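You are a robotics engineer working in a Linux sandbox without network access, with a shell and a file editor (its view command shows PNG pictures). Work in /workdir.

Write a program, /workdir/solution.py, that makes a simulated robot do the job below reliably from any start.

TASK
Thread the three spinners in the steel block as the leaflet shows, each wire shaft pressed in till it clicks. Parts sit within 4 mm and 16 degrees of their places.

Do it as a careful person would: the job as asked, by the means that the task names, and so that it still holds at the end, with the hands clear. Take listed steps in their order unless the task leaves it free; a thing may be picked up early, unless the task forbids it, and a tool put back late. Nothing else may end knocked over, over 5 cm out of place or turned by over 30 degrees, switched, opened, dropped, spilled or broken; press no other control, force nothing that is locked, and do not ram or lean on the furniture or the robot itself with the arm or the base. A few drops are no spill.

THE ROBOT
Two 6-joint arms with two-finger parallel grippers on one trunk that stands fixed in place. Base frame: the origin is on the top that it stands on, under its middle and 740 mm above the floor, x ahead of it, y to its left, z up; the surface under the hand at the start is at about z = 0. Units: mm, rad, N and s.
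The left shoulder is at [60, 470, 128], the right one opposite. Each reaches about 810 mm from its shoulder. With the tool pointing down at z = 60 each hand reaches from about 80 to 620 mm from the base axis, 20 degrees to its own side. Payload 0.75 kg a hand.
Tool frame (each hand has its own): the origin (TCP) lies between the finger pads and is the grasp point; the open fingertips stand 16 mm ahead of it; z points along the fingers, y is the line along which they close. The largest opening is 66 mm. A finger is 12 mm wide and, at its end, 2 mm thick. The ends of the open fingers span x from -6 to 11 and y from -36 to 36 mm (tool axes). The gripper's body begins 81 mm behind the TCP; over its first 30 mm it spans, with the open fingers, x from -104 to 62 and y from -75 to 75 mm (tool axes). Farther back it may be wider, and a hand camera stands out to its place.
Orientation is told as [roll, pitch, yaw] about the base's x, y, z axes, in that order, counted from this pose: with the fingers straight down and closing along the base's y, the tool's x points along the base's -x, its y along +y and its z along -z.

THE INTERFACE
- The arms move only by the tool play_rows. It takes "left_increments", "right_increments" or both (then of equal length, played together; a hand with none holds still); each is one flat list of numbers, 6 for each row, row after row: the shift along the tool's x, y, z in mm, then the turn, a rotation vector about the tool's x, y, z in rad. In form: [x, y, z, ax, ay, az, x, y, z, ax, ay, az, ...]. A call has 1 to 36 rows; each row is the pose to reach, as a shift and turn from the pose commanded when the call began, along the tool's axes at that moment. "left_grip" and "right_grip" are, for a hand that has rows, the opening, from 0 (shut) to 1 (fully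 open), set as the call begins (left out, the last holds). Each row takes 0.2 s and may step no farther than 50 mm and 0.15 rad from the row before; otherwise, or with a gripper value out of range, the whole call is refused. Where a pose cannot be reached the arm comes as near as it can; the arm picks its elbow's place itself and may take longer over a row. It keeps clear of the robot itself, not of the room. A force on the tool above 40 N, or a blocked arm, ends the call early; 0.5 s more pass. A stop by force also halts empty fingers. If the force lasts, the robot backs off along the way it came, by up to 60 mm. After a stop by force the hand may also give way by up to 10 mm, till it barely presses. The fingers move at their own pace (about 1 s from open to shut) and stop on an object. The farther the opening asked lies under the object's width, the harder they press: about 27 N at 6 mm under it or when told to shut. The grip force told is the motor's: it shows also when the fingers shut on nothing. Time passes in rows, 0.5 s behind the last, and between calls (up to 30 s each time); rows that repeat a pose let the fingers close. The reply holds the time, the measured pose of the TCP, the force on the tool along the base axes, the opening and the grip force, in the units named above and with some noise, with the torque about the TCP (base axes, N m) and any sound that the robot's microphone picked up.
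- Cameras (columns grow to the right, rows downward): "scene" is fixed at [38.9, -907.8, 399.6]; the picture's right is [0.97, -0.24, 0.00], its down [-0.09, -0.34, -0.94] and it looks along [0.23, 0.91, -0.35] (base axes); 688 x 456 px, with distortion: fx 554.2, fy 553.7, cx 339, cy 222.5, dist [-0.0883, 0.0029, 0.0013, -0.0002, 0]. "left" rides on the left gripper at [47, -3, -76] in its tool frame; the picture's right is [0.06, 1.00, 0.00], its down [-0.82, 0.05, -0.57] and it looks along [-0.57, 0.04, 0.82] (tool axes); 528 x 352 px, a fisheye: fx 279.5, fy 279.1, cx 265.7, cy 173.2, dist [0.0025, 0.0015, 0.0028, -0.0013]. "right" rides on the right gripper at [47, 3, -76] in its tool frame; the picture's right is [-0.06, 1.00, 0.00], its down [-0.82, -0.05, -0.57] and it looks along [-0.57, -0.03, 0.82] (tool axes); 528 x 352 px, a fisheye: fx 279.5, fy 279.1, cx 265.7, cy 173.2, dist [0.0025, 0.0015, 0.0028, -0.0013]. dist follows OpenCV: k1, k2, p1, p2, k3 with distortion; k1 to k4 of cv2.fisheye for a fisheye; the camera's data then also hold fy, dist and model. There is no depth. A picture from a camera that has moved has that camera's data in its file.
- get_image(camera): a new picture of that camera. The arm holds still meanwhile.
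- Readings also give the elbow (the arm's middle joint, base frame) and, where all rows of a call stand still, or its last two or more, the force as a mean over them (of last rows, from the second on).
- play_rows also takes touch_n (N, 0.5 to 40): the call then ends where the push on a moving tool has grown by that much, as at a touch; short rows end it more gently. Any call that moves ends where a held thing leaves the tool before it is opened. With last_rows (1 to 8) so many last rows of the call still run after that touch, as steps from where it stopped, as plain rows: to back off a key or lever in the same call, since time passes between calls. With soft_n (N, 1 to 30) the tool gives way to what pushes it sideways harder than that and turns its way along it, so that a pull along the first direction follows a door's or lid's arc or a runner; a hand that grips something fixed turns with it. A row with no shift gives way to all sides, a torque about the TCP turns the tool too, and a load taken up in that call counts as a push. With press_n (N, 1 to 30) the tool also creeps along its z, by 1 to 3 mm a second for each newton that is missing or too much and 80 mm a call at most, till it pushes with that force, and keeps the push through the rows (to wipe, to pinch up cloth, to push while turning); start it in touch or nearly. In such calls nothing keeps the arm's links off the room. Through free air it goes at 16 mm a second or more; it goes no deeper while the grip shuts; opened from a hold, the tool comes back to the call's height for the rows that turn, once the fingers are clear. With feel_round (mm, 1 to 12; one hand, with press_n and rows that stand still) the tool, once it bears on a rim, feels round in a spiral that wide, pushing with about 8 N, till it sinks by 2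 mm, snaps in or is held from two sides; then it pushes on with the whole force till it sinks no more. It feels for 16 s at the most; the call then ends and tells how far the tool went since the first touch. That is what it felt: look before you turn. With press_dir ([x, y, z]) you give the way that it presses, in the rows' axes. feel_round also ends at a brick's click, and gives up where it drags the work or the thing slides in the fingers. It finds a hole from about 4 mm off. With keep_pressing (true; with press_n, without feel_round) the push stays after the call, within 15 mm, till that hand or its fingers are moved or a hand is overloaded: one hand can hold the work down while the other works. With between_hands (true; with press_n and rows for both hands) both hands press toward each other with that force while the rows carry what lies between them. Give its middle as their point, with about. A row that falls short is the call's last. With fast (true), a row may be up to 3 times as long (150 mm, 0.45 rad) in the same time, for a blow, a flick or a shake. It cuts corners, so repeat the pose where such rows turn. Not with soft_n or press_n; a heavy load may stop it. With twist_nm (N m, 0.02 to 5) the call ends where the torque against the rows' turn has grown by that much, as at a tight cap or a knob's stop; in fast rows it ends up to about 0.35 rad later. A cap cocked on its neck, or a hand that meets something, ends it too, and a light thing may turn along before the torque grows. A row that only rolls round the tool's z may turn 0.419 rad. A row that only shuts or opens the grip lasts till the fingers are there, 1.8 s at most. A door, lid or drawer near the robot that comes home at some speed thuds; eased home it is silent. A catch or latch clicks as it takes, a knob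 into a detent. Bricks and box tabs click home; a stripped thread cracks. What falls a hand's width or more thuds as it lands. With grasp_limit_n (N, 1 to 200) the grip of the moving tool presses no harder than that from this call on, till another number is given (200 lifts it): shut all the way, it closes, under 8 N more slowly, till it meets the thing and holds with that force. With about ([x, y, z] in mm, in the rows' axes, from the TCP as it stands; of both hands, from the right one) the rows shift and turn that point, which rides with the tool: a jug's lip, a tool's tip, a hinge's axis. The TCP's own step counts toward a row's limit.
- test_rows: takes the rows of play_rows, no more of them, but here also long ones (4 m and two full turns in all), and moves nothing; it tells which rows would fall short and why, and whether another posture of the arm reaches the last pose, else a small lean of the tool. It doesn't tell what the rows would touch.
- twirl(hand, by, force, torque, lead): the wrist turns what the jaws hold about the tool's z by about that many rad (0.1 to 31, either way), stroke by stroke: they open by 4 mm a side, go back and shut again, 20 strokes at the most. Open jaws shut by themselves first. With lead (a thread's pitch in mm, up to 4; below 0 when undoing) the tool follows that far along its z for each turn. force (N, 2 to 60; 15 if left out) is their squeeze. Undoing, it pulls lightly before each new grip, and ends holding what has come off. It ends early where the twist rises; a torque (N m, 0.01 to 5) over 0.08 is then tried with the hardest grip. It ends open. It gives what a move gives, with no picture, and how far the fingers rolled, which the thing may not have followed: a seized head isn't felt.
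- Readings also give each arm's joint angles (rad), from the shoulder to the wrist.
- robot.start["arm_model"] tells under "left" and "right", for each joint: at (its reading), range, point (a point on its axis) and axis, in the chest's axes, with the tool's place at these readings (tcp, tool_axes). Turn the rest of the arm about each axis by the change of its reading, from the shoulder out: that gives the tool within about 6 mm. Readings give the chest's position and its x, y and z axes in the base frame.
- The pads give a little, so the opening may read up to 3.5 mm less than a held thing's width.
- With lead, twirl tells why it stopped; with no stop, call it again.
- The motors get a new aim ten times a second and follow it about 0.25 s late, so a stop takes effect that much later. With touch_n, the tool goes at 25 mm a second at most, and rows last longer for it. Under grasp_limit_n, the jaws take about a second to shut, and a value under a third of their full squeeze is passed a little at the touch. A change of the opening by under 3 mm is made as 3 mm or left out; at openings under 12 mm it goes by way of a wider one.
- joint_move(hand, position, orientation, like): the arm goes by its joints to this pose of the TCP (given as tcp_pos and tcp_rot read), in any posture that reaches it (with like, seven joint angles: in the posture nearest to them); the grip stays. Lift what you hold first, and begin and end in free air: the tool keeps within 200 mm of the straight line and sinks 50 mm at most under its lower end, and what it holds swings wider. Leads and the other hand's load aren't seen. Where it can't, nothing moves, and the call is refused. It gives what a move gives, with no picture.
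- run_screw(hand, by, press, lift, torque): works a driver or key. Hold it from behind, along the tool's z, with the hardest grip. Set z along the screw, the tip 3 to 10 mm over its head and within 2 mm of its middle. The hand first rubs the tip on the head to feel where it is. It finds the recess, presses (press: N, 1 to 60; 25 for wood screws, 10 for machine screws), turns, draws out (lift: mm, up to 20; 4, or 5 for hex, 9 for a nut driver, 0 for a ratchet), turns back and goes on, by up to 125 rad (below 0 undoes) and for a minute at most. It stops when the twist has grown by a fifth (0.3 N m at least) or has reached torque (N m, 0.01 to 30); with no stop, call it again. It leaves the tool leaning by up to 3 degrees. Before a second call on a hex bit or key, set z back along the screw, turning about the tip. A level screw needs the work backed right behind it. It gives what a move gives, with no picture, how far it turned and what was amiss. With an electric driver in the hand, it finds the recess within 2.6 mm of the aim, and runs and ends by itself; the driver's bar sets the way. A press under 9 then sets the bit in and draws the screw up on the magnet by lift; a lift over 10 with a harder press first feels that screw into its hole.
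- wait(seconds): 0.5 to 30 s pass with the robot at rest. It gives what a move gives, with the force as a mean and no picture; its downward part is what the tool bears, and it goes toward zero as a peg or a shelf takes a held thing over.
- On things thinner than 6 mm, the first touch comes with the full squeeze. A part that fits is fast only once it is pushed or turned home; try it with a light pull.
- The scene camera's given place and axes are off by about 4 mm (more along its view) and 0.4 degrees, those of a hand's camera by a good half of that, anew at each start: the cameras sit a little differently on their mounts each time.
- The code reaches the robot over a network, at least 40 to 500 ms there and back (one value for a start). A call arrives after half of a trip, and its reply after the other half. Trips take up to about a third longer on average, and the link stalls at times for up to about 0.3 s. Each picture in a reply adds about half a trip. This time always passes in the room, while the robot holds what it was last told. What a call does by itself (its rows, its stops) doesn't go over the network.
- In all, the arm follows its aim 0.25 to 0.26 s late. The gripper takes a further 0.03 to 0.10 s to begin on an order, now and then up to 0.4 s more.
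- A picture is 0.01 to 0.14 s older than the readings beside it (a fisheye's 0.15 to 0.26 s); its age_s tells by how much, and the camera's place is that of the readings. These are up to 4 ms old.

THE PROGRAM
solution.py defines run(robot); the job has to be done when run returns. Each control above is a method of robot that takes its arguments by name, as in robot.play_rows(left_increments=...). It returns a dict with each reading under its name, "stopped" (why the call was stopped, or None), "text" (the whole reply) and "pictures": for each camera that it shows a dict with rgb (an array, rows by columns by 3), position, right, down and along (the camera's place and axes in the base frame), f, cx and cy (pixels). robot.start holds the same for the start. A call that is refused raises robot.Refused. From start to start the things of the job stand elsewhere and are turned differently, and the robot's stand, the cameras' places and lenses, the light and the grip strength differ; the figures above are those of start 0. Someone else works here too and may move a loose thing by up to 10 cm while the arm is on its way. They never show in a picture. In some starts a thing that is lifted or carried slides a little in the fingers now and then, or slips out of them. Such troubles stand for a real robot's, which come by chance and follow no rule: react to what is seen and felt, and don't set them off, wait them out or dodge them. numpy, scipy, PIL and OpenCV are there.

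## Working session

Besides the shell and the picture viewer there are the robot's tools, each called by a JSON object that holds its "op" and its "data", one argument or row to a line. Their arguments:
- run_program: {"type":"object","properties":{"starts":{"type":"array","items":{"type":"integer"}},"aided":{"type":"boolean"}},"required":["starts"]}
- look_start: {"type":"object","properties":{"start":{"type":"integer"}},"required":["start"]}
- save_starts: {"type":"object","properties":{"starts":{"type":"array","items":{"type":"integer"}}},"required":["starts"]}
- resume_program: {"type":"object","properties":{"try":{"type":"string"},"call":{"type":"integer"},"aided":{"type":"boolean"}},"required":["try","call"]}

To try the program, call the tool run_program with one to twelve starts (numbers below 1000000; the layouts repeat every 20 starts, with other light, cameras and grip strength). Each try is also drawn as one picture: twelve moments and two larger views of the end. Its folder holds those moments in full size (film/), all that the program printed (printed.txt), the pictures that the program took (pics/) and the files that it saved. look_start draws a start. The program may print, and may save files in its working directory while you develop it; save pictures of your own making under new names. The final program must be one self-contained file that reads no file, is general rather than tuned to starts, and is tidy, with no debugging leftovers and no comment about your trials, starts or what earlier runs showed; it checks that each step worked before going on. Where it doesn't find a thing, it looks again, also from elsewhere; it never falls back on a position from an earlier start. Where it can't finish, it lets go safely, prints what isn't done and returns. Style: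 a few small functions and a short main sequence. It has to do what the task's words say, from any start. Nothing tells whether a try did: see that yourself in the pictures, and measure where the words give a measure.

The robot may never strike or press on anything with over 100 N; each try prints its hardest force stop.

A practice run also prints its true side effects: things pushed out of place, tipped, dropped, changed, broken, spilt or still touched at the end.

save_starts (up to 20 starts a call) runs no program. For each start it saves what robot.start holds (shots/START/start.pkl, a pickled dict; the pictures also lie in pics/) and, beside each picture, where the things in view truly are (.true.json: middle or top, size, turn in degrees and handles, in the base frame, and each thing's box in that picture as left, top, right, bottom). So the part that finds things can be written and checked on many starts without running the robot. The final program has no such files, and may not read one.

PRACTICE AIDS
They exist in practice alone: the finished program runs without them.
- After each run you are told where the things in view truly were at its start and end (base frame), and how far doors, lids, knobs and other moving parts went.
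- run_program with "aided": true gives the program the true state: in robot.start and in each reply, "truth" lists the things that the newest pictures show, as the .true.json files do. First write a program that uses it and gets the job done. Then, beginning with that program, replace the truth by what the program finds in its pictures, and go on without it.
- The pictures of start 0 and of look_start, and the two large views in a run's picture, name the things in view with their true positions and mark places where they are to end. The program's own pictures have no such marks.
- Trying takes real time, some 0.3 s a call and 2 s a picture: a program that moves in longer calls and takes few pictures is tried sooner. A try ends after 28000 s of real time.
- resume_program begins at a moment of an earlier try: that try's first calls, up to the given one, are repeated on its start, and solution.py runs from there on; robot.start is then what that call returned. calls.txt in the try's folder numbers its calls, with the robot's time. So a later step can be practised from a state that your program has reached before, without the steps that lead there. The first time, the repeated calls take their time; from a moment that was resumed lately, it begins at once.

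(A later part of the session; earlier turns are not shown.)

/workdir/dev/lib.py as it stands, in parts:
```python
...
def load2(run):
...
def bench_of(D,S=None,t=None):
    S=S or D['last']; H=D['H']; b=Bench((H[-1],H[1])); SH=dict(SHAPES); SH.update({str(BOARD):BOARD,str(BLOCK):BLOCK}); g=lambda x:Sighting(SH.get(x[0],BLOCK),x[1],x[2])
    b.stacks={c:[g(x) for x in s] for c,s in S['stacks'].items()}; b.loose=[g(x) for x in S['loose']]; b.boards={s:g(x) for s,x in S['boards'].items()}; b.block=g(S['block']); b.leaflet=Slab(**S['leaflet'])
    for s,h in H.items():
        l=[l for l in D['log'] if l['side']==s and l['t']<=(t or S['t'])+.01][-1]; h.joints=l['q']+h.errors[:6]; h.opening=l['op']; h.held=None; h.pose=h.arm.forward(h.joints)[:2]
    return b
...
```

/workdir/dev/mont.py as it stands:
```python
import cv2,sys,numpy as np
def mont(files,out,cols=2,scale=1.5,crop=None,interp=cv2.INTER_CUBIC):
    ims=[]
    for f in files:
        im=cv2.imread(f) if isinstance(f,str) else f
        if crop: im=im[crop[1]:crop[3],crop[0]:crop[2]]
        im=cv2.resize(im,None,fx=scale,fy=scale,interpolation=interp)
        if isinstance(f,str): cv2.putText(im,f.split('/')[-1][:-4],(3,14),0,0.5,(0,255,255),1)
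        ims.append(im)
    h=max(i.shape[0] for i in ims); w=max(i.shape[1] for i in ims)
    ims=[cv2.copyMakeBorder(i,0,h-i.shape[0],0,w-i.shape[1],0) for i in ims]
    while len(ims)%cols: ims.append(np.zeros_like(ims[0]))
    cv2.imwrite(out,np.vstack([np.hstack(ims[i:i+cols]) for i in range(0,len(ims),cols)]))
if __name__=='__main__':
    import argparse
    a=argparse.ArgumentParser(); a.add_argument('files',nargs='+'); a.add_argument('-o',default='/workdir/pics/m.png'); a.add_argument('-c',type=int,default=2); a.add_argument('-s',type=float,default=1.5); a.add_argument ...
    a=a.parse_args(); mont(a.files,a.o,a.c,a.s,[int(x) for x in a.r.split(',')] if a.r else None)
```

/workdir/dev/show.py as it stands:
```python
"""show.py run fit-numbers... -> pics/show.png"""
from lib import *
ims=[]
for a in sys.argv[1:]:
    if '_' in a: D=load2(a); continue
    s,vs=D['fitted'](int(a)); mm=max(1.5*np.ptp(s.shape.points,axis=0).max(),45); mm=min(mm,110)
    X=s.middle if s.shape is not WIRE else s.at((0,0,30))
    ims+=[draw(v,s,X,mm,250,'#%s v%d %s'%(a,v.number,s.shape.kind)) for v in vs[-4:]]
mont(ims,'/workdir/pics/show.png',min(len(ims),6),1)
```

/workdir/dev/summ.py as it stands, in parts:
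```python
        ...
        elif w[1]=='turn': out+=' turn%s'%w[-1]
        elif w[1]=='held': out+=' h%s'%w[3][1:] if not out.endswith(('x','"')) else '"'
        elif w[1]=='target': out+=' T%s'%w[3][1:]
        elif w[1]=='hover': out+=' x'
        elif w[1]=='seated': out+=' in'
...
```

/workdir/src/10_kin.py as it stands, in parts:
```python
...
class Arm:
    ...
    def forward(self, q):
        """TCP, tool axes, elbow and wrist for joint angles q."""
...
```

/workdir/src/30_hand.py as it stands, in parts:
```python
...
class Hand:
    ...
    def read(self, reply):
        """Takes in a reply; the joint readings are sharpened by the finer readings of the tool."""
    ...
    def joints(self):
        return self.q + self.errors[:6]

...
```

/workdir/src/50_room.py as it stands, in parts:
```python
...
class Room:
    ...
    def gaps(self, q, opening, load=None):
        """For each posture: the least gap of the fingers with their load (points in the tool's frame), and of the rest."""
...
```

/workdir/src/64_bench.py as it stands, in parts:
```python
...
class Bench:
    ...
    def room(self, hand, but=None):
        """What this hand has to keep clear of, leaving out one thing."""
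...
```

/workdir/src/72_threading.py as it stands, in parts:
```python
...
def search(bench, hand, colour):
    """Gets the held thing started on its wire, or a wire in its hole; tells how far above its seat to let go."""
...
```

```bash
cd /workdir
export OPENBLAS_NUM_THREADS=1; python3 - <<'E'
import re
s=open('/workdir/dev/summ.py').read()
s=s.replace("elif w[1]=='hover': out+=' x'","elif w[1]=='hover': out+=' x' if not out.endswith(('x','\"','w','J')) else 'x'\n        elif w[1]=='apart' and float(re.search(r'\\[\\s*(\\S+)',l)[1])>4.6: out+='w'\n        elif 'TAKEN' in l: out+='J'")
s=s.replace("else '\"'","else ''").replace("out.endswith(('x','\"'))","out.endswith(('x','w','J'))")
open('/workdir/dev/summ.py','w').write(s)
E
python3 dev/summ.py 032_start13 032_start14 032_start17 | cut -c1-230
```

```text
## 032_start13
  126 orange steel wire      S.30#0(l45) h.27 h.33 T.71 x in O.31[0.4 ]#5
  236 green steel wire       S.32#6(l45) h.43 h.32 T.75 x in O.30[-0.4 ]#11
  328 purple steel wire      S.39#12(l45) h.41 h.29 T.75 x in O.28[-0.3 ]#17
  421 orange orange skirt    S.53#18(l50) h.33 h.36 T.20 x in O.38[1.3 ]#23
  504 green green skirt      S.53#24(l90) h.53 h.58 T.20 xxx T.10 xxx T.10 xxxx T.10 xxxxxw !!the green skirt does not
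       O.00[2.5 ]#50 O.00[26.8 ]#51 S.43#52(l80) h.54 h.54 T.20 x in O.49[1.0 ]#57
 1158 purple purple skirt    S.46#58(l40) h.41 h.58 T.20 x in O.52[1.1 ]#63
 1245 orange brass weight    S.49#64(l40) h.56 h.69 T.20 x in O.62[1.5 ]#69
 1330 green brass weight     S.58#70(l30) h.55 h.55 T.20 x in O.61[1.3 ]#75
 1422 purple brass weight    S.58#76(l40) h.58 h.64 T.20 xwxwx in O.57[1.4 ]#83
 1557 orange black bead      S.46#84(r30) h.53 h.51 T.20 x in O.47[1.5 ]#89
 1636 green yellow bead      S.39#90(r20) h.54 h.48 T.20 xx in O.37[1.9 ]#96
 1738 purple white bead      S.26#97(r20) h.08 h.15 T.20 x in O.27[2.3 ]#102
 1822 orange gold blade      S.54#103(r60) h.59 h.48 T.20 x in O.56[0.7 -17]#108
 1904 align orange {}        turn18 S.32#109(l20) O.52[1.5 -2]#111
 1950 green gold blade       S.54#112(r60) <stopped in row 7 (right hand):> !!stopped in row 7 (right
       O.01[6.2 61]#114 O.01[1.9 67]#115 S.52#116(r40) h.57 h.45 T.20 xxwx T.20 xwxx T.20 xxwxxw T.20 xxwxJ !!the gold blade does not
       O.01[-0.8 -53]#140 O.01[49.4 35]#141 S.35#142(r70) !!the fingers missed the gold
       O.00[1.2 81]#143 O.01[18.9 35]#144 S.53#145(r40) h.45 h.47 T.20 xxx in O.58[1.3 -38]#152
 2998 align green {}         turn39 S.39#153(l-0) O.49[1.2 1]#155
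 3050 purple purple bead     S.72#156(r20) h.71 h.72 T.20 x in O.69[1.6 ]#161
 3142 orange white bead      S.20#162(r30) h.05 h.07 T.20 xx in O.08[2.2 ]#168 O.12[40.1 ]#169 !!the white bead has not
       O.05[2.2 ]#170 O.13[2.0 ]#171
 3419 green red bead         S.60#172(r20) h.58 h.65 T.20 x in O.60[2.4 ]#177
 3508 purple silver blade    S.37#178(r40) h.26 h.13 T.20 xx in O.18[1.0 1]#184
 3605 align purple {}       
 3605 purple red bead        S.62#185(r30) h.56 h.63 T.20 x in O.62[1.9 ]#190
 3696 align purple {'look_first': O.17[0.5 8]#191
 3712 align green {'look_first': O.57[1.1 -3]#192
 3729 align orange {'look_first': O.57[1.7 -6]#193
## 032_start14
  131 purple steel wire      S.26#0(l45) h.31 h.33 T.75 xxx T.78 x in O.31[0.6 ]#10
  312 green steel wire       S.27#11(l45) h.37 h.40 T.65 x in O.32[-0.6 ]#16
  402 orange steel wire      S.26#17(l45) h.37 h.37 T.74 x in O.33[-0.7 ]#22
  495 purple purple skirt    S.47#23(l50) h.42 h.52 T.20 x in O.52[1.6 ]#28
  586 green green skirt      S.48#29(l40) h.40 h.50 T.20 xx in O.51[0.4 ]#35
  692 orange orange skirt    S.59#36(l100) h.54 h.35 T.20 x in O.42[-0.3 ]#41
  787 purple brass weight    S.54#42(l40) h.60 h.67 T.20 x in O.62[1.4 ]#47
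  871 green brass weight     S.44#48(l20) h.56 h.63 T.20 x in O.65[0.8 ]#53
  965 orange brass weight    S.46#54(l90) h.45 h.28 T.20 x in O.62[-0.6 ]#59
 1066 purple white bead      S.45#60(r10) h.16 h.14 T.20 x in O.20[1.2 ]#65
 1147 green yellow bead      S.35#66(r10) h.47 h.52 T.20 xwxwxw T.20 xwxwx T.20 xxwxwxw T.20 xwxwxxx !!the yellow bead does not
       O.00[0.9 ]#92 O.00[71.4 ]#93 S.58#94(r0) h.50 h.29 T.20 xwx in O.38[1.1 ]#100
 1885 orange black bead      S.48#101(r20) h.55 h.59 T.20 x in O.44[-0.2 ]#106
 1972 purple purple bead     S.67#107(r10) h.58 h.66 T.20 xwx in O.63[1.8 ]#113
 2081 green gold blade       S.50#114(r50) h.44 h.48 T.20 x in O.50[0.5 73]#119
 2166 align green {}         turn-74 S.27#120(r-0) O.42[1.4 -0]#122
 2236 orange gold blade      S.46#123(r60) h.37 h.61 T.20 x in O.43[-0.3 54]#128
 2334 align orange {}        turn-54 S.50#129(l-0) O.53[0.1 0]#131
 2387 purple silver blade    S.15#132(r60) h.11 h.09 T.20 x in O.20[1.1 113]#137
 2474 align purple {}        turn-113 S.30#138(r10) O.10[6.9 -65]#140 turn66 S.05#141(r10) !!the fingers missed the silver
       O.10[1.2 9]#142 turn-9 S.10#143(r10) O.10[1.5 1]#145
 2777 green red bead         S.62#146(r20) h.49 h.73 T.20 xwxwx T.20 xwxx T.20 xxwxxw T.20 xwxxxxw !!the red bead does not
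       O.00[2.0 ]#172 O.00[28.0 ]#173 S.62#174(r20) h.62 h.73 T.20 xwxwx T.20 xwxx T.20 xxwxxw T.20 xwxxwxx !!the red bead does not
       O.00[2.2 ]#200 O.00[27.4 ]#201 S.64#202(r0) h.63 h.64 T.20 x in O.65[1.2 ]#207
 3971 orange white bead      S.34#208(r20) h.13 h.19 T.20 xx in O.31[1.0 ]#214
 4075 purple red bead        S.64#215(r10) h.66 h.63 T.20 x in O.64[1.3 ]#220
 4171 align purple {'look_first': O.08[3.8 178]#221 turn-179 S.08#222(r180) S.03#223(r-180) !!the fingers missed the silver
      
checkpoint(bench); align', colour, k);   
## 032_start17
  114 orange steel wire      S.35#0(l45) h.35 h.41 T.69 x in O.32[-0.4 ]#5
  219 green steel wire       S.30#6(l45) h.25 h.33 T.59 x in O.31[-0.1 ]#11
  296 purple steel wire      S.28#12(l45) h.27 h.32 T.64 x in O.33[-0.0 ]#17
  377 orange orange skirt    S.46#18(l40) h.27 h.38 T.20 xJ T.20 x in O.44[0.3 ]#26
  496 green green skirt      S.55#27(l40) h.34 h.47 T.20 x in O.53[0.4 ]#32
  570 purple purple skirt    S.44#33(l100) h.55 h.47 T.20 xxx T.20 xxx T.20 xxxx T.20 xxxxJ !!the purple skirt does not
       O.00[-3.4 ]#58 O.00[30.9 ]#59 S.00#60 !!the purple skirt is not
       O.00[-3.1 ]#61 O.00[33.9 ]#62 S.49#63(l40) h.47 h.41 T.20 xxwxw T.20 x in O.49[1.8 ]#73
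 1428 orange brass weight    S.50#74(l30) h.56 h.62 T.20 x in O.62[0.8 ]#79
 1502 green brass weight     S.44#80(l30) h.49 h.63 T.20 x in O.50[1.4 ]#85
 1575 purple brass weight    S.48#86(l30) h.52 h.61 T.20 x in O.60[1.8 ]#91
 1648 orange black bead      S.50#92(r30) h.55 h.60 T.20 x in O.50[0.8 ]#97
 1724 green yellow bead      S.50#98(r10) h.59 h.54 T.20 x in O.50[0.8 ]#103
 1809 purple white bead      S.30#104(r10) h.17 h.12 T.20 x in O.13[0.8 ]#109
 1884 orange gold blade      S.42#110(r110) h.40 h.57 T.20 x in O.30[0.6 112]#115
 1959 align orange {}        turn-112 S.41#116(r30) O.50[1.1 35]#118 turn-36 S.28#119(r-20) O.42[1.4 6]#121 turn-7 S.29#122(l-20) S.28#123(l-20) O.45[1.9 -0]#125
 2116 green gold blade       S.51#126(r40) h.46 h.59 T.20 xx in O.61[0.8 -40]#132
 2207 align green {}         turn41 S.35#133(r0) O.52[0.4 -4]#135
 2258 purple purple bead     S.73#136(r20) h.69 h.74 T.20 x in O.71[1.3 ]#141
 2328 orange white bead      S.36#142(r30) h.29 h.08 T.20 xx in O.18[1.8 ]#148
 2411 green red bead         S.68#149(r10) S.66#150(r10) h.61 h.69 T.20 x in O.65[1.4 ]#155
 2493 purple silver blade    S.16#156(r40) h.17 h.13 T.20 xwxwxw T.20 xwxx T.20 xxwxx T.20 xwxxwxx !!the silver blade does not
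       O.00[-6.7 -91]#182 O.02[46.4 69]#183 S.16#184(r40) h.13 h.17 T.20 xwxwx T.20 xxwx T.20 xxxx T.20 xwxxxwx !!the silver blade does not
       O.00[-8.9 -85]#210 O.04[58.8 12]#211 S.17#212(r40) h.12 h.14 T.20 xwxwx T.20 xwxwx T.20 xxwxwx T.20 xwxxwxx !!the silver blade does not
       O.00[-0.8 -10]#238 O.04[55.0 18]#239 S.16#240(r40) h.13 h.17 T.20 xwxwx T.20 xwxwx T.20 xx in O.11[-0.3 1]#256
 4212 align purple {}       
 4212 purple red bead        S.62#257(r20) h.52 h.64 T.20 x in O.66[0.4 ]#262
 4276 align purple {'look_first': O.10[-1.8 -3]#263
 4291 align green {'look_first': O.47[0.6 -6]#264
 4304 align orange {'look_first': O.46[1.4 1]#265
```

```bash
cd /workdir && export OPENBLAS_NUM_THREADS=1; python3 - <<'E'
import re,glob,numpy as np
for f in sorted(glob.glob('runs/032_start*/log.txt')):
    out=[];name=''
    for l in open(f):
        w=l.split()
        if '=====' in l: name=w[4][:2] if len(w)>4 else ''; name=name.replace('bl','B').replace('be','b').replace('sk','s').replace('we','w'); out.append(' '+name)
        elif len(w)>1 and w[1]=='apart': out.append('%s,'%re.search(r'\[\s*(\S+)',l)[1])
    print(f[9:-8],re.sub(r' \D+(?= )','',''.join(out)))
E
```

```text
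start1  s3.3, s3.5, s2.6, w1.9, w2.0, w2.6, b5.7,4.3, b1.7, b1.4, B5.4,5.7,7.4,9.4,9.3,5.9,5.4,2.9, B1.5, b2.4, b1.6, b4.2, B2.3,1.8, b2.0, {'
start10  s2.6, s2.1, s2.4, w2.5, w2.7, w6.0,7.1,6.8,6.7,7.2,7.6,6.8,
start12  s3.5, s4.3, s2.5, w3.8, w1.8, w
start13  s3.5, s5.9,3.4, s3.6, w2.8, w3.6, w4.7,5.1,4.4, b2.8, b1.5, b0.8, B4.4, B5.3,6.4,5.7,11.4,5.7,1.8, b2.3, b3.0, b0.8, B4.6, b4.2, {'
start14  s2.5, s2.7, s4.4, w3.0, w2.7, w2.5, b2.2, b6.2,5.3,6.4,5.7,5.5,5.5,9.2,10.5,5.8,5.3,6.1,4.3, b3.9, b4.7,4.4, B2.6, B3.1, B1.5, b6.9,6.4,7.0,7.8,9.0,6.8,7.7,6.4,6.3,5.6,6.7,8.7,6.9,5.5,2.5, b2.4, b2.1, k)
start15  s3.2, s3.8, s3.2, w3.1, w2.1, w
start16  s1.9, s2.6, s1.7, w1.5,
start17  s3.8, s2.0, s5.9,6.5,2.3, w2.0, w1.7, w2.2, b2.5, b2.1, b2.6, B2.7, B3.5, b3.6, b1.6, b1.6, B5.4,5.9,6.5,6.2,7.0,5.7,6.1,6.3,5.5,7.3,6.3,6.7,6.7,6.7,5.8,6.5,6.5,8.3,7.4,5.9,6.7,5.9,4.8,6.4,4.5, b3.9, {'
start18  s3.7, s2.2, s6.2,6.9,6.8,7.2,5.6,8.1,6.3,6.2,5.1,6.8,3.8, w1.7, w2.0, w2.2, b2.7, b2.2, b2.5, B1.5, B1.7, b1.8, b3.0, b2.3, B3.5, {}
start19  s3.3, s3.1, s2.7, w2.3, w4.1, w4.4, b2.4, b2.0, b0.4, B5.3,10.4,5.3,10.4,4.8,5.0,
start2  s2.9, s5.8,6.8,5.4,6.3,5.7,5.9,6.5,5.0,5.1,5.2,4.8,4.6, s3.7, w3.4, w2.9, w3.4, b1.6, b1.6, b1.9, B4.8,4.9,5.3,5.1,5.4,5.6,5.5,5.5,4.6,5.4,5.5,5.2,4.9,5.6,3.4, B
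start6  s4.3, s4.6,2.9, s1.7, w2.5, w1.7, w5.8,5.5,6.2,4.8,7.4,8.9,7.2,2.5, b4.0, b3.6, b6.2,7.5,6.8,5.7,5.2,5.0,9.4,5.4,4.4, b2.6, B6.3,5.9,4.6, B1.6, B6.7,5.6,5.9,4.6, b4.8,5.4,5.2,5.1,9.6,4.8,7.5,4.9,6.9,8.8,7.4,11.5,5.6,6.6,2.7, b5.7,6.4,5.9,4.6, b1.7, {'
```

```bash
cd /workdir && export OPENBLAS_NUM_THREADS=1; cat > dev/ent.py <<'E'
"""ent.py run t0 t1: one line per entry attempt"""
import sys,re
run,t0,t1=sys.argv[1],float(sys.argv[2]),float(sys.argv[3]); out=None; tm=''
for l in open(f'/workdir/runs/{run}/log.txt'):
    w=l.split(); b=[' '.join(x.split()) for x in re.findall(r'\[(.*?)\]',l)]
    if len(w)<2 or not w[0].isdigit() or not t0<=int(w[0])<=t1: continue
    if w[1]=='target': tm='T%s[%s]%s'%(w[3][2],' '.join(b[0].split()[:2]),w[-1])
    elif w[1]=='hover': out='%4s %-18s h[%s]'%(w[0],tm,b[0]); tm=''
    elif w[1]=='depth': out+=' [%s]'%b[0]
    elif w[1]=='apart': out+=' W[%s]'%b[0]
    elif w[1] in('held','seated') and out: print(out,w[-1] if w[1]=='held' else 'IN'); out=None
E
python3 dev/ent.py 032_start17 2493 2960; echo; python3 dev/ent.py 032_start14 2777 3200
```

```text
2544 T2[0.2 -0.2]#160   h[0.2 0.0 -0.4] [0.2 0.0 -5.5] [0.6 -0.2 -3.0] [0.4 -0.0 1.0] W[5.4 -0.5] #161
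2566                    h[0.0 -0.1 0.4] [-0.5 -0.2 -1.1] [-0.5 0.2 1.1] [-0.9 0.6 0.8] W[5.9 -0.0] #162
2585                    h[0.1 0.6 2.0] [1.2 -0.3 -1.7] [1.0 -0.2 0.6] [1.3 -0.4 -0.2] W[6.5 -0.5] #163
2618 T2[0.0 -0.3]#165   h[-0.4 0.3 0.8] [0.4 -0.1 0.5] [0.5 -0.1 -1.1] [0.3 -0.8 1.3] W[6.2 1.2] #166
2637                    h[0.3 0.1 2.1] [0.6 0.5 2.8] [0.1 -0.0 6.3] #167
2648                    h[-0.1 -0.7 2.2] [-0.1 -0.6 3.2] [0.2 -0.4 6.6] #168
2678 T2[0.1 0.1]#170    h[-0.1 -0.0 2.9] [0.1 0.1 3.1] [0.1 0.2 6.6] #171
2689                    h[0.4 0.1 1.7] [-0.5 -1.2 0.2] [-0.7 -0.7 -0.3] [-0.2 -0.8 -1.5] W[7.0 0.2] #172
2712                    h[0.2 -0.3 3.5] [0.1 0.4 2.8] [0.2 0.1 6.3] #173
2734                    h[-0.6 1.0 2.1] [-0.3 -0.8 0.9] [-0.8 -1.0 1.8] [-0.9 -0.8 5.7] #174
2759 T2[-0.1 -0.0]#176  h[0.1 -0.3 3.3] [-0.2 0.4 1.3] [0.4 0.2 -0.8] [0.2 0.0 -1.7] W[5.7 0.2] #177
2779                    h[-0.2 -0.2 2.7] [-0.7 -0.6 2.9] [-0.7 -0.4 6.4] #178
2790                    h[-0.0 -0.3 1.8] [0.2 -0.0 2.4] [1.2 -0.4 0.7] [1.1 -0.6 0.0] W[6.1 0.5] #179
2810                    h[0.2 -0.2 0.9] [0.0 -0.4 2.9] [-0.1 -0.3 6.3] #180
2822                    h[-0.3 0.2 1.3] [-0.2 0.3 2.2] [-0.0 0.2 5.6] #181

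2839 T2[-0.4 0.0]#150   h[1.3 -0.4 2.4] [0.5 -0.1 1.1] [0.4 0.2 2.7] [-0.3 0.4 0.6] W[6.9 0.6] #151
2872                    h[0.4 -0.2 2.8] [0.4 -0.6 0.1] [0.4 0.0 -2.5] [0.4 -0.0 -1.4] W[6.4 0.2] #152
2894                    h[0.6 0.3 0.7] [0.2 0.3 2.5] [-0.0 0.2 5.6] #153
2922 T2[-0.2 0.3]#155   h[0.4 0.5 -0.1] [0.5 -0.3 0.7] [-0.2 -0.8 -1.1] [-0.3 -0.6 2.4] W[7.0 -1.0] #156
2943                    h[-0.1 -0.2 2.6] [0.2 0.1 3.6] [0.3 0.1 7.0] #157
2957                    h[0.0 -0.2 2.9] [-0.3 -0.9 3.3] [-0.2 -0.5 6.8] #158
2982 T2[0.4 -0.4]#160   h[-0.4 -0.1 1.7] [-0.2 -0.0 3.0] [-0.4 -0.1 6.4] #161
3003                    h[-0.2 -0.4 1.5] [-0.2 0.5 2.4] [-0.1 0.7 0.0] [1.1 1.0 -0.6] W[7.8 0.8] #162
3025                    h[0.5 0.1 1.9] [0.4 0.3 3.8] [0.6 0.5 7.3] #163
3039                    h[-0.5 0.0 1.4] [2.0 -1.1 -0.7] [1.8 -1.4 0.5] [1.7 -1.6 1.6] W[9.0 -0.1] #164
3072 T2[-0.3 0.1]#166   h[-0.4 0.5 2.5] [0.2 0.6 -0.9] [0.2 0.6 2.3] [-0.1 -0.2 2.4] W[6.8 0.4] #167
3094                    h[-0.5 0.1 1.5] [-0.3 0.1 3.3] [-0.0 0.0 6.5] #168
3107                    h[0.2 0.3 2.8] [0.5 0.2 3.8] [0.8 0.5 7.2] #169
3120                    h[-0.1 -0.2 2.2] [-0.2 -0.5 4.0] [0.2 -0.1 7.4] #170
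3142                    h[0.5 0.0 3.1] [1.7 -0.8 2.2] [3.4 -0.7 -1.6] [3.1 -0.7 1.3] W[7.7 0.2] #171
```

```bash
cd /workdir && export OPENBLAS_NUM_THREADS=1
python3 dev/summ.py 032_start12 032_start15 032_start16 032_start10 | cut -c1-200 | grep -v "^ .\{28\} S[.0-9#]*([lr][-0-9]*) h[.0-9]* h[.0-9]* T[.0-9]* x\{1,2\} in O[^ ]* \]#[0-9]*$"; for s in 12 15 16; do grep -B9 -m1 '!!!!!' runs/032_start$s/log.txt | cut -c1-200; echo; done
```

```text
## 032_start12
  129 purple steel wire      S.35#0(l45) h.43 h.45 T.58 x in O.30[-0.2 ]#5
  240 green steel wire       S.33#6(l45) h.43 h.41 T.59 x in O.30[-0.5 ]#11
  333 orange steel wire      S.27#12(l45) h.34 h.43 T.75 x in O.32[-0.2 ]#17
  419 purple purple skirt    S.46#18(l60) h.44 h.43 T.20 x in O.44[0.2 ]#23
  530 green green skirt      S.54#24(l40) h.37 h.52 T.20 x in O.59[1.1 ]#29
  616 orange orange skirt    S.46#30(l40) h.33 h.49 T.20 xx in O.45[0.0 ]#36
  734 purple brass weight    S.46#37(l90) h.50 h.45 T.20 xx in O.56[0.7 ]#43
  828 green brass weight     S.56#44(l20) S.55#45(l20) h.51 h.53 T.20 x in O.66[0.3 ]#50
  937 orange brass weight    shift S.30#51(l180) !!the fingers missed the brass
       O.00[-2.6 ]#52 O.02[51.6 ]#53 shift S.32#54(l-170) h.32 !!no place to lay the
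       !!no place to lay the
       !!no place to lay the
       !!no place to lay the
      
## 032_start15
  112 purple steel wire      S.27#0(l45) h.34 h.34 T.70 x in O.31[0.9 ]#5
  222 green steel wire       S.35#6(l45) h.39 h.39 T.66 x in O.28[0.2 ]#11
  302 orange steel wire      S.30#12(l45) h.41 h.42 T.76 x in O.27[-0.4 ]#17
  376 purple purple skirt    S.42#18(l60) h.43 h.50 T.20 x in O.36[1.0 ]#23
  458 green green skirt      S.50#24(l40) h.39 h.48 T.20 xx in O.55[1.5 ]#30
  550 orange orange skirt    S.22#31(l40) !!the fingers missed the orange
       O.00[-1.4 ]#32 O.00[48.5 ]#33 S.56#34(l40) h.39 h.32 T.20 x in O.42[1.6 ]#39
  812 purple brass weight    S.40#40(l50) h.61 h.75 T.20 x in O.54[2.5 ]#45
  887 green brass weight     S.47#46(l10) h.43 h.44 T.20 x in O.60[2.2 ]#51
  961 orange brass weight    shift S.38#52(l160) h.18 !!no place to lay the
       !!no place to lay the
       !!no place to lay the
       !!no place to lay the
       !!no place to lay the
      
## 032_start16
  128 purple steel wire      S.24#0(l45) h.30 h.31 T.72 x in O.27[1.5 ]#5
  235 green steel wire       S.26#6(l45) h.29 h.35 T.63 xxx in O.25[0.4 ]#13
  347 orange steel wire      S.27#14(l45) h.33 h.38 T.71 x in <stopped in row 28 (left hand):> !!stopped in row 28 (left
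       O.16[0.3 ]#19
  603 purple purple skirt    S.52#20(l40) h.45 h.45 T.20 x in O.45[2.0 ]#25
  699 green green skirt      S.45#26(l40) h.43 h.47 T.20 x in O.46[0.5 ]#31
  788 orange orange skirt    S.53#32(l90) h.54 h.43 T.20 x in O.44[0.3 ]#37
  886 purple brass weight    S.59#38(l50) h.45 h.29 T.10 xJ !!no way to bring the
       <heard: thud> <stopped in row 12 (left hand):> !!stopped in row 12 (left
       O.00[-6.5 ]#44 O.00[14.7 ]#45 S.38#46(l50) h.51 <stopped in row 29 (left hand):> !!stopped in row 29 (left
       <heard: thud> <stopped in row 7 (left hand):> !!stopped in row 7 (left
       O.00[4.2 ]#49 O.00[87.7 ]#50 S.34#51(l70) h.53 h.52 T.20 xx in O.58[7.3 ]#57 !!the brass weight has not
      
## 032_start10
  110 purple steel wire      S.29#0(l45) h.25 h.22 T.65 xxx in O.33[-0.7 ]#7
  229 green steel wire       S.27#8(l45) h.22 h.24 T.71 x in O.27[-0.9 ]#13
  300 orange steel wire      S.26#14(l45) h.26 h.25 T.69 x in O.24[0.1 ]#19
  376 purple purple skirt    shift S.39#20(l-100) h.52 S.36#23(l80) S.39#24(l90) S.41#25(l90) h.54 h.53 T.20 x in O.47[0.1 ]#30
  523 green green skirt      S.49#31(l40) h.45 h.56 T.20 x in O.53[-0.1 ]#36
  598 orange orange skirt    S.00#37 !!the orange skirt is not
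       O.00[7.5 ]#38 O.00[8.3 ]#39 S.38#40(l40) h.31 h.35 T.20 x in O.42[1.1 ]#45
  834 purple brass weight    S.44#46(l40) h.57 h.63 T.20 x in O.54[0.6 ]#51
  915 green brass weight     S.41#52(l30) h.40 h.58 T.20 x in O.56[0.8 ]#57
  991 orange brass weight    S.41#58(l20) h.56 h.57 T.20 xwxwxw T.20 xwxx T.20 xwxwxx T.20 xwxJ !!the brass weight does not
       O.00[3.5 ]#81 O.00[5.9 ]#82 !!no way to grasp the
       O.00[0.2 ]#83 O.00[5.8 ]#84 !!no way to grasp the
       O.00[-1.0 ]#85 O.00[0.3 ]#86 !!no way to grasp the
       O.00[-0.9 ]#87 O.00[1.5 ]#88 shift S.38#89 !!no way to grasp the
      
  911    apart [ 1.8 -0.6] [-0.3  0.1 -3.9]
  917   seated [0.1 0.6 1.3] 12.3
  932   on station score 0.66 match 0.71 off [-0.3  0.4  0.3] tilt 0.2 heading -6.1 #50
  937 ===== orange brass weight cpu 50 calls 407
  937  plan None
  937  shift left brass weight at [337.3 203.9  33.6] tilt 171 cost 0.2 w14 op27 lean -170 slant 19 pad [5.0 8.0]
  947   sharpen brass weight score 0.30 match 0.39 moved [-0.3 -3.3  2.8] turned 13.7 tilt 158.1 low 10.8 #51
  947   replanned left brass weight at [337.0 203.4  35.6] tilt 158 cost 0.5 w14 op27 lean 180 slant 22 pad [2.5 8.0]
  960   shut 19.6 off [0.8 0.2 0.0] [-0.1  0.2 -0.0]
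  964 !!!!! the fingers missed the brass weight ['attempt', 'fetch', 'pick_up', 'close_on']

  521    depth 9.5 [-2.7 -2.6 -1.6]
  526    apart [3.8 0.5] [-0.8 -1.0  1.9]
  532   seated [-0.6 -0.6 -0.0] 13.3
  544   on station score 0.55 match 0.65 off [-1.0 -1.0  1.5] tilt 0.5 heading 5.7 #30
  550 ===== orange orange skirt cpu 36 calls 279
  550  plan left orange skirt at [297.3 191.8  15.8] tilt 8 cost 0.2 w15 op28 lean 40 slant 33 pad [2.5 8.0]
  558   sharpen orange skirt score 0.22 match 0.32 moved [20.4  7.5 -8.0] turned 0.2 tilt 7.5 low 8.0 #31
  558   replanned left orange skirt at [317.8 199.3   7.7] tilt 8 cost 0.3 w15 op28 lean 40 slant 33 pad [2.5 8.0]
  573   shut 0.0 off [-0.2 -0.8 -0.4] [ 0.2 -0.2  0.4]
  577 !!!!! the fingers missed the orange skirt ['attempt', 'fetch', 'pick_up', 'close_on']

  415    depth 2 [ 0.8 -0.6  2.3]
  418    depth 5.5 [ 1.0 -0.8  2.5]
  420    depth 9.5 [ 1.6 -0.7  2.6]
  424   seated [ 0.1 -0.5  1.6] 6.3
  426    push 4 [-0.3  0.5 -1.8] [-0.0  0.0  0.2] F [2.8 5.5 0.3] raw 9 False
  427    push 7 [-0.1  0.6 -1.9] [0.1 0.2 0.2] F [3.0 5.9 4.3] raw 12 False
  428    >> heard: snap
  428    push 10 [ 0.3  0.5 -2.9] [0.1 0.1 0.2] F [2.3 0.7 7.2] raw 13 True
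  440    >> stopped in row 28 (left hand): the force on the tool passed its limit at 44 N (the readings are from after the stop); the commanded pose is now the measured one
  440 !!!!! stopped in row 28 (left hand): the force on the tool passed its limit at 44 N (the readings are from after the stop); the commanded pose is now the measured one ['attempt', 'is_seated', 'o
```

```bash
cd /workdir/dev && export OPENBLAS_NUM_THREADS=1; python3 show.py 032_start12 51 54 56 032_start15 31 34 52 54 032_start10 37 89
```

```text
(no output)
```

View /workdir/pics/show.png

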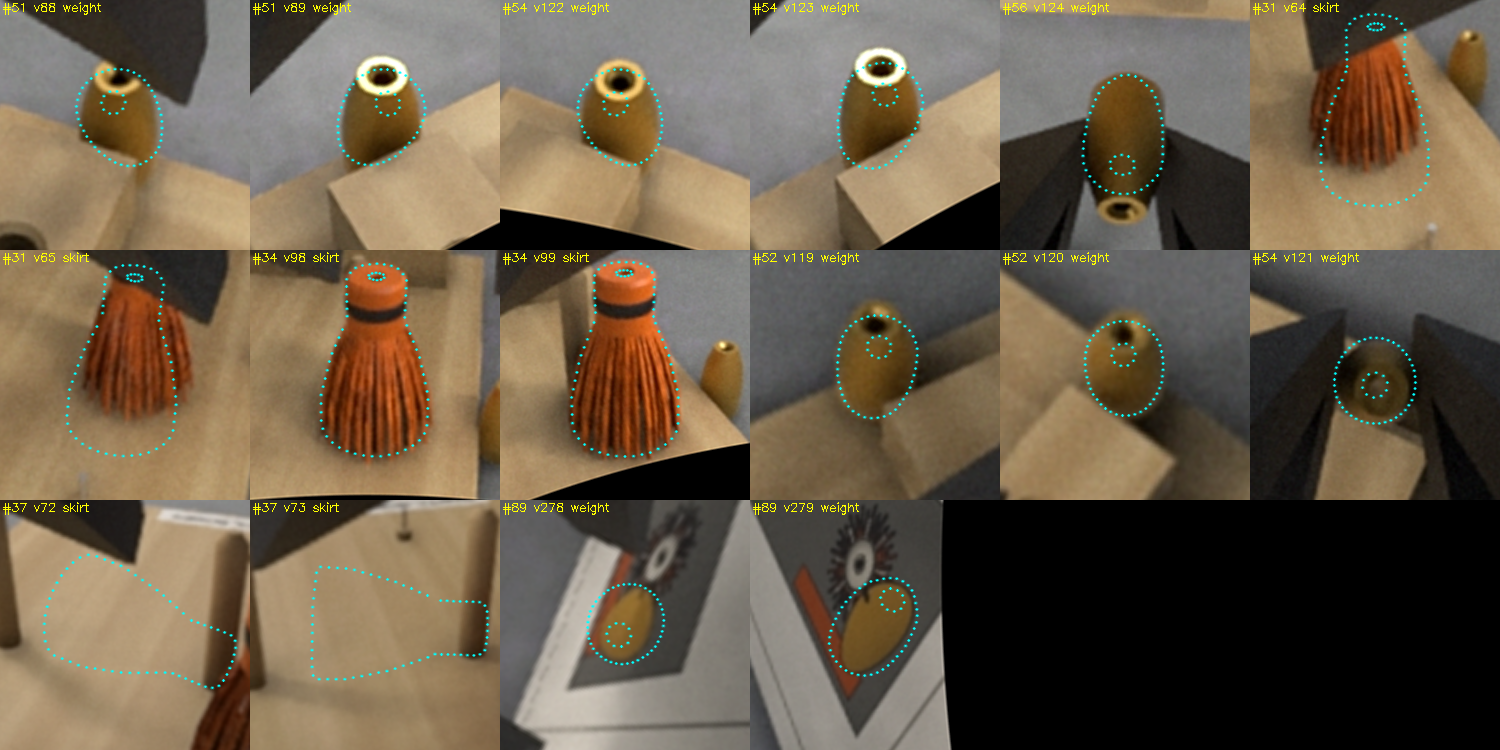

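```bash
cd /workdir/dev && export OPENBLAS_NUM_THREADS=1; cat > stop.py <<'E'
"""stop.py run t: the state round a stop"""
from lib import *
D=load2(sys.argv[1]); t=float(sys.argv[2]); S=[s for s in D['points'] if s['t']<=t][-1]; n=int(sys.argv[3]) if len(sys.argv)>3 else 3
L=[l for l in D['log'] if l['t']<=t+0.6][-n:]
for l in L:
    b=bench_of(D,S,l['t']); h=D['H'][l['side']]; p,R,e,w=h.arm.forward(h.joints); pa,Ra=h.arm.forward(l['aim']+h.errors[:6])[:2]
    print('%.0f'%l['t'],h.name[0],'q',np.degrees(h.joints).round(),'p',p.round(),'z',R[:,2].round(1),'x',R[:,0].round(1),'el',e.round(),'wr',w.round(),'\n      aim',np.degrees(l['aim']+h.errors[:6]).round(),pa.round(),'F',l['F'].round(1),'op',l['op'],'gaps',np.ravel(b.room(h).gaps(h.joints[None],l['op'])).round())
E
python3 stop.py 032_start16 440 3; sed -n '/^ *886 =====/,$p' ../runs/032_start16/log.txt | cut -c1-170 | grep -v -e descent | head -24; grep '!!!!! stopped' ../runs/032_start18/log.txt | sed 's/(the read.*one//' | cut -c1-200
```

```text
431 l q [ 84.  26. 102. -64.  29.  89.] p [197. -54.  45.] z [ 0.5 -0.5 -0.7] x [-0.5  0.5 -0.7] el [  77.  285.  370.] wr [ 100.   49.  186.] 
      aim [ 85.  24. 102. -64.  29.  89.] [197. -58.  62.] F [ 0.4  1.6 -2.2 -0.1  0.  -0.1] op 17.5 gaps [  6.  19.]
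434 l q [ 86.  22. 105. -62.  31.  89.] p [184. -41.  65.] z [ 0.5 -0.5 -0.7] x [-0.5  0.5 -0.7] el [  70.  304.  383.] wr [  87.   63.  206.] 
      aim [ 86.  19. 105. -62.  31.  88.] [183. -42.  86.] F [  2.1 -14.1  -6.6  -0.2   0.1  -0.4] op 17.5 gaps [ 12.  11.]
440 l q [ 83.   8. 108. -77.  18.  88.] p [189. -51. 181.] z [ 0.4 -0.8 -0.5] x [-0.3  0.4 -0.9] el [  72.  368.  415.] wr [ 107.  102.  280.] 
      aim [ 82.  13. 114. -75.  17.  89.] [184. -25.  98.] F [-0.4  5.7 -2.8 -0.1  0.1 -0.4] op 17.5 gaps [ 42.  38.]
  886 ===== purple brass weight cpu 60 calls 392
  886  plan left brass weight at [307.1 169.2  16.2] tilt 2 cost 1.2 w14 op27 lean 50 slant 52 pad [ 2.5 10.5]
  897   sharpen brass weight score 0.59 match 0.62 moved [-1.2  1.1  1.6] turned 0.0 tilt 0.0 low 17.8 #38
  897   replanned left brass weight at [305.9 170.3  17.8] tilt 0 cost 1.3 w14 op27 lean 50 slant 50 pad [2.5 8.0]
  909   shut 12.5 off [-0.6 -0.5  0.6] [0.2 0.0 0.1]
  909   in hand y 0.5 #39
  912    loose score 0.49 match 0.54 moved [ 0.3  0.4 -0.4] turned [ -2.6 -11.3  -3.9] 
  912   held score 0.45 match 0.51 moved [-0.0  0.4 -0.2] turned [-1.6 -0.0  0.5] y 0.45 lean 50 op 12.5 #40
  922    loose score 0.28 match 0.33 moved [ 1.3  0.3 -2.0] turned [-0.3 -8.4  0.3] 
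  922   held score 0.29 match 0.34 moved [ 0.2  0.3 -1.8] turned [-0.1  0.0 -0.9] y 0.34 lean 50 op 12.9 #41
  922   target match 0.10 moved [-1.7 -0.3  0.0] #42
  938   hover [0.1 0.2 7.4]
  941    depth 2 [-0.1 -1.4  8.6]
  943    loose score 0.34 match 0.39 moved [ 0.4  0.0 -2.3] turned [ -0.9 -39.0  -1.6] TAKEN
  943   held score 0.34 match 0.39 moved [ 0.4  0.0 -2.3] turned [ -0.9 -39.0  -1.6] y 0.04 lean 11 op 12.5 #43
  949   lay down [450.0 480.0   1.5] tilt 0
  953    >> heard: thud
  953    >> stopped in row 12 (left hand): the held thing left the tool; the commanded pose is now the measured one
  953 !!!!! stopped in row 12 (left hand): the held thing left the tool; the commanded pose is now the measured one ['start_afresh', 'get_clear', 'lay_down', 'travel', 's
 1110   on station score 0.00 match 0.11 off [-0.1  3.4 -6.5] tilt 5.2 heading -4.6 #44
 1122   on station score 0.00 match 0.07 off [ 1.6 -1.4 14.7] tilt 1.4 heading 4.8 #45
 1128  plan left brass weight at [278.9 174.5  20.6] tilt 50 cost 0.3 w14 op27 lean 50 slant 8 pad [2.5 8.0]
 1137   sharpen brass weight score 0.38 match 0.51 moved [-0.9  0.5  0.5] turned 6.4 tilt 51.9 low 17.0 #46
 1137   replanned left brass weight at [277.7 174.8  21.4] tilt 52 cost 0.4 w14 op27 lean 50 slant 8 pad [2.5 8.0]
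 2191 !!!!! stopped in row 6 (right hand): the force on the tool passed its limit at 40 N  ['attempt', 'put_on', 'search', 'enter', 'is_caught', 'line', 'follow', 'send']
 3252 !!!!! stopped in row 5 (right hand): the force on the tool passed its limit at 40 N  ['attempt', 'put_on', 'search', 'enter', 'is_caught', 'line', 'follow', 'send']
```

View /workdir/runs/032_start16/film.png

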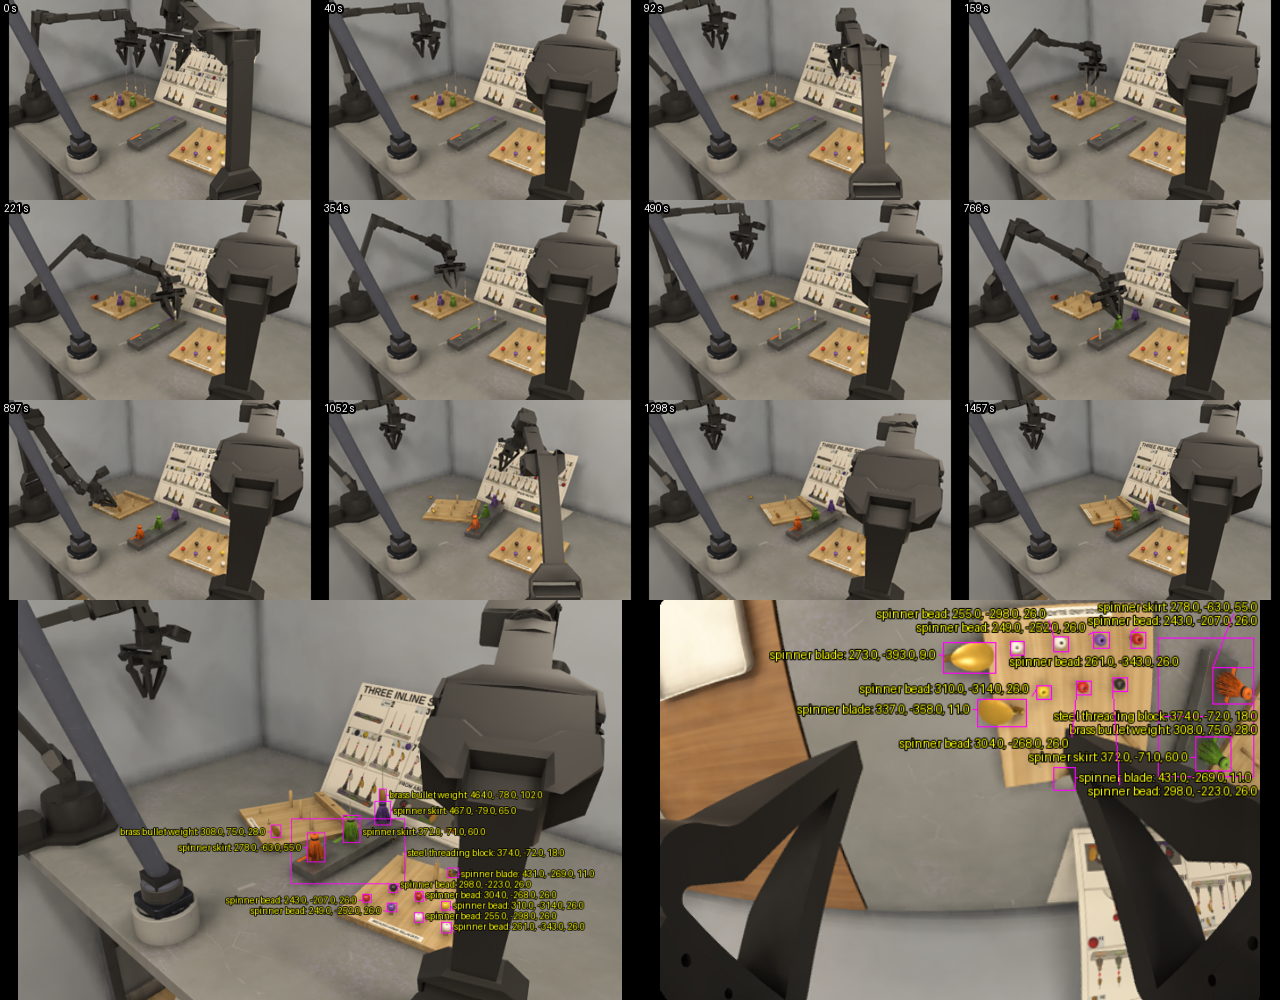

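```bash
cd /workdir/dev && export OPENBLAS_NUM_THREADS=1; python3 stop.py 032_start16 962 10 | cut -c1-190; awk '$2>940 && $2<962' ../runs/032_start16/calls.txt | cut -c1-200; python3 stop.py 032_start18 2191 2 | cut -c1-190;  python3 stop.py 032_start18 3252 2 | cut -c1-190
```

```text
938 l q [ 48.  32.  64.  44.  54. -64.] p [389. -62. 190.] z [-0.1 -0.8 -0.6] x [ 0.1  0.6 -0.8] el [ 201.  313.  348.] wr [ 401.   92.  317.] 
      aim [ 47.  32.  64.  44.  54. -64.] [393. -57. 192.] F [  7.5 -10.8  10.3   0.2   0.2  -0.3] op 12.5 gaps [  6.  52.]
941 l q [ 48.  32.  64.  45.  53. -65.] p [389. -64. 189.] z [-0.1 -0.8 -0.6] x [ 0.1  0.6 -0.8] el [ 200.  313.  348.] wr [ 400.   91.  315.] 
      aim [ 48.  32.  65.  44.  53. -65.] [389. -60. 186.] F [ 11.8 -14.   12.7   0.2   0.1  -0.3] op 12.5 gaps [  6.  52.]
943 l q [ 48.  33.  62.  43.  56. -62.] p [387. -60. 192.] z [-0.1 -0.8 -0.7] x [ 0.1  0.7 -0.8] el [ 201.  312.  348.] wr [ 401.   90.  323.] 
      aim [ 47.  32.  61.  42.  56. -62.] [394. -58. 209.] F [-19.2  16.3  -8.8  -0.3  -0.1   0.2] op 12.5 gaps [  6.  52.]
946 l q [ 48.  33.  60.  41.  58. -60.] p [388. -59. 200.] z [-0.1 -0.7 -0.7] x [ 0.1  0.7 -0.7] el [ 201.  312.  347.] wr [ 402.   90.  333.] 
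      aim [ 47.  30.  59.  41.  57. -61.] [392. -56. 235.] F [-13.   10.4 -13.1  -0.2  -0.    0.2] op 12.5 gaps [ 13.  52.]
948 l q [ 48.  33.  55.  38.  62. -56.] p [389. -57. 221.] z [-0.1 -0.7 -0.7] x [ 0.1  0.7 -0.7] el [ 202.  312.  347.] wr [ 403.   89.  356.] 
      aim [ 47.  32.  54.  38.  62. -56.] [394. -55. 244.] F [-15.   13.4 -11.   -0.4  -0.    0.2] op 12.5 gaps [ 29.  52.]
949 l q [ 48.  33.  55.  38.  62. -56.] p [390. -57. 221.] z [-0.1 -0.7 -0.7] x [ 0.1  0.7 -0.7] el [ 202.  312.  347.] wr [ 403.   89.  357.] 
      aim [ 47.  32.  54.  38.  62. -56.] [394. -55. 244.] F [ 1.2 -3.1  0.3 -0.2 -0.   0.1] op 12.5 gaps [ 29.  52.]
953 l q [ 23.  22.  83.  24.  55. -58.] p [ 519.  198.  131.] z [ 0.2 -0.5 -0.9] x [-0.3  0.8 -0.5] el [ 214.  403.  382.] wr [ 481.  289.  305.] 
      aim [ -6.   9. 114.  10.  48. -60.] [ 452.  483.   58.] F [-12.5   4.3  -5.3   0.   -0.4   0.1] op 0.0 gaps [ 50.  52.]
954 l q [ 23.  22.  82.  24.  55. -58.] p [ 520.  197.  132.] z [ 0.2 -0.5 -0.9] x [-0.3  0.8 -0.5] el [ 214.  403.  382.] wr [ 481.  287.  306.] 
      aim [ 23.  21.  83.  24.  55. -58.] [ 521.  199.  139.] F [-3.7  1.4 -4.6 -0.1 -0.1  0.1] op 15.8 gaps [ 44.  48.]
958 l q [ 23.  20.  66.  21.  72. -50.] p [ 522.  197.  244.] z [ 0.2 -0.5 -0.9] x [-0.3  0.8 -0.5] el [ 203.  408.  390.] wr [ 477.  289.  415.] 
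      aim [ 23.  19.  66.  20.  72. -50.] [ 522.  200.  245.] F [-12.2   3.5  -7.5  -0.1  -0.4   0.1] op 15.8 gaps [ 96.  52.]
959 l q [ 23.  20.  66.  20.  72. -50.] p [ 523.  199.  243.] z [ 0.2 -0.5 -0.9] x [-0.3  0.8 -0.5] el [ 203.  408.  390.] wr [ 478.  290.  415.] 
      aim [ 23.  19.  66.  20.  72. -50.] [ 522.  200.  245.] F [ 4.1 -1.7  0.4 -0.2 -0.1  0.1] op 15.8 gaps [ 96.  52.]
418 940.7 s play_rows
419 942.7 s play_rows
420 943.0 s get_image
421 945.5 s play_rows
422 947.9 s play_rows
423 948.9 s joint_move
424 952.7 s play_rows
425 954.3 s play_rows
426 958.1 s play_rows
427 959.1 s joint_move
2189 r q [58. 42. 42. -6. 67. 13.] p [ 412.   64.  172.] z [ 0.4  0.4 -0.9] x [-0.6 -0.6 -0.5] el [ 186. -263.  311.] wr [342.  -9. 344.] 
      aim [59. 41. 42. -7. 66. 14.] [ 409.   67.  182.] F [-14.4 -28.6  -9.    0.3  -0.1   0.1] op 11.9 gaps [  3.  29.]
2191 r q [58. 41. 44. -6. 66. 13.] p [ 413.   62.  171.] z [ 0.3  0.4 -0.9] x [-0.6 -0.6 -0.5] el [ 185. -265.  314.] wr [343. -12. 344.] 
      aim [57. 37. 45. -6. 66. 12.] [ 415.   54.  205.] F [ 9.1 13.   4.8 -0.3  0.2 -0. ] op 11.9 gaps [  5.  29.]
3250 r q [  75.   63.   43. -101.   85.  108.] p [ 407.   67.  164.] z [ 1.  -0.1  0.2] x [ 0.2  0.  -1. ] el [ 135. -187.  211.] wr [ 212.   93.  132.] 
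      aim [  75.   63.   41. -101.   85.  107.] [ 404.   72.  174.] F [ -9.  -37.    3.5  -0.   -0.1   0.3] op 7.2 gaps [  1.  20.]
3252 r q [  75.   62.   47. -102.   85.  110.] p [ 405.   65.  157.] z [ 1.  -0.1  0.2] x [ 0.2 -0.  -1. ] el [ 135. -188.  216.] wr [ 210.   87.  123.] 
      aim [  75.   58.   48. -102.   86.  111.] [ 400.   60.  192.] F [ -4.5 -23.9   2.    0.   -0.2  -0.1] op 7.2 gaps [  1.  18.]
```

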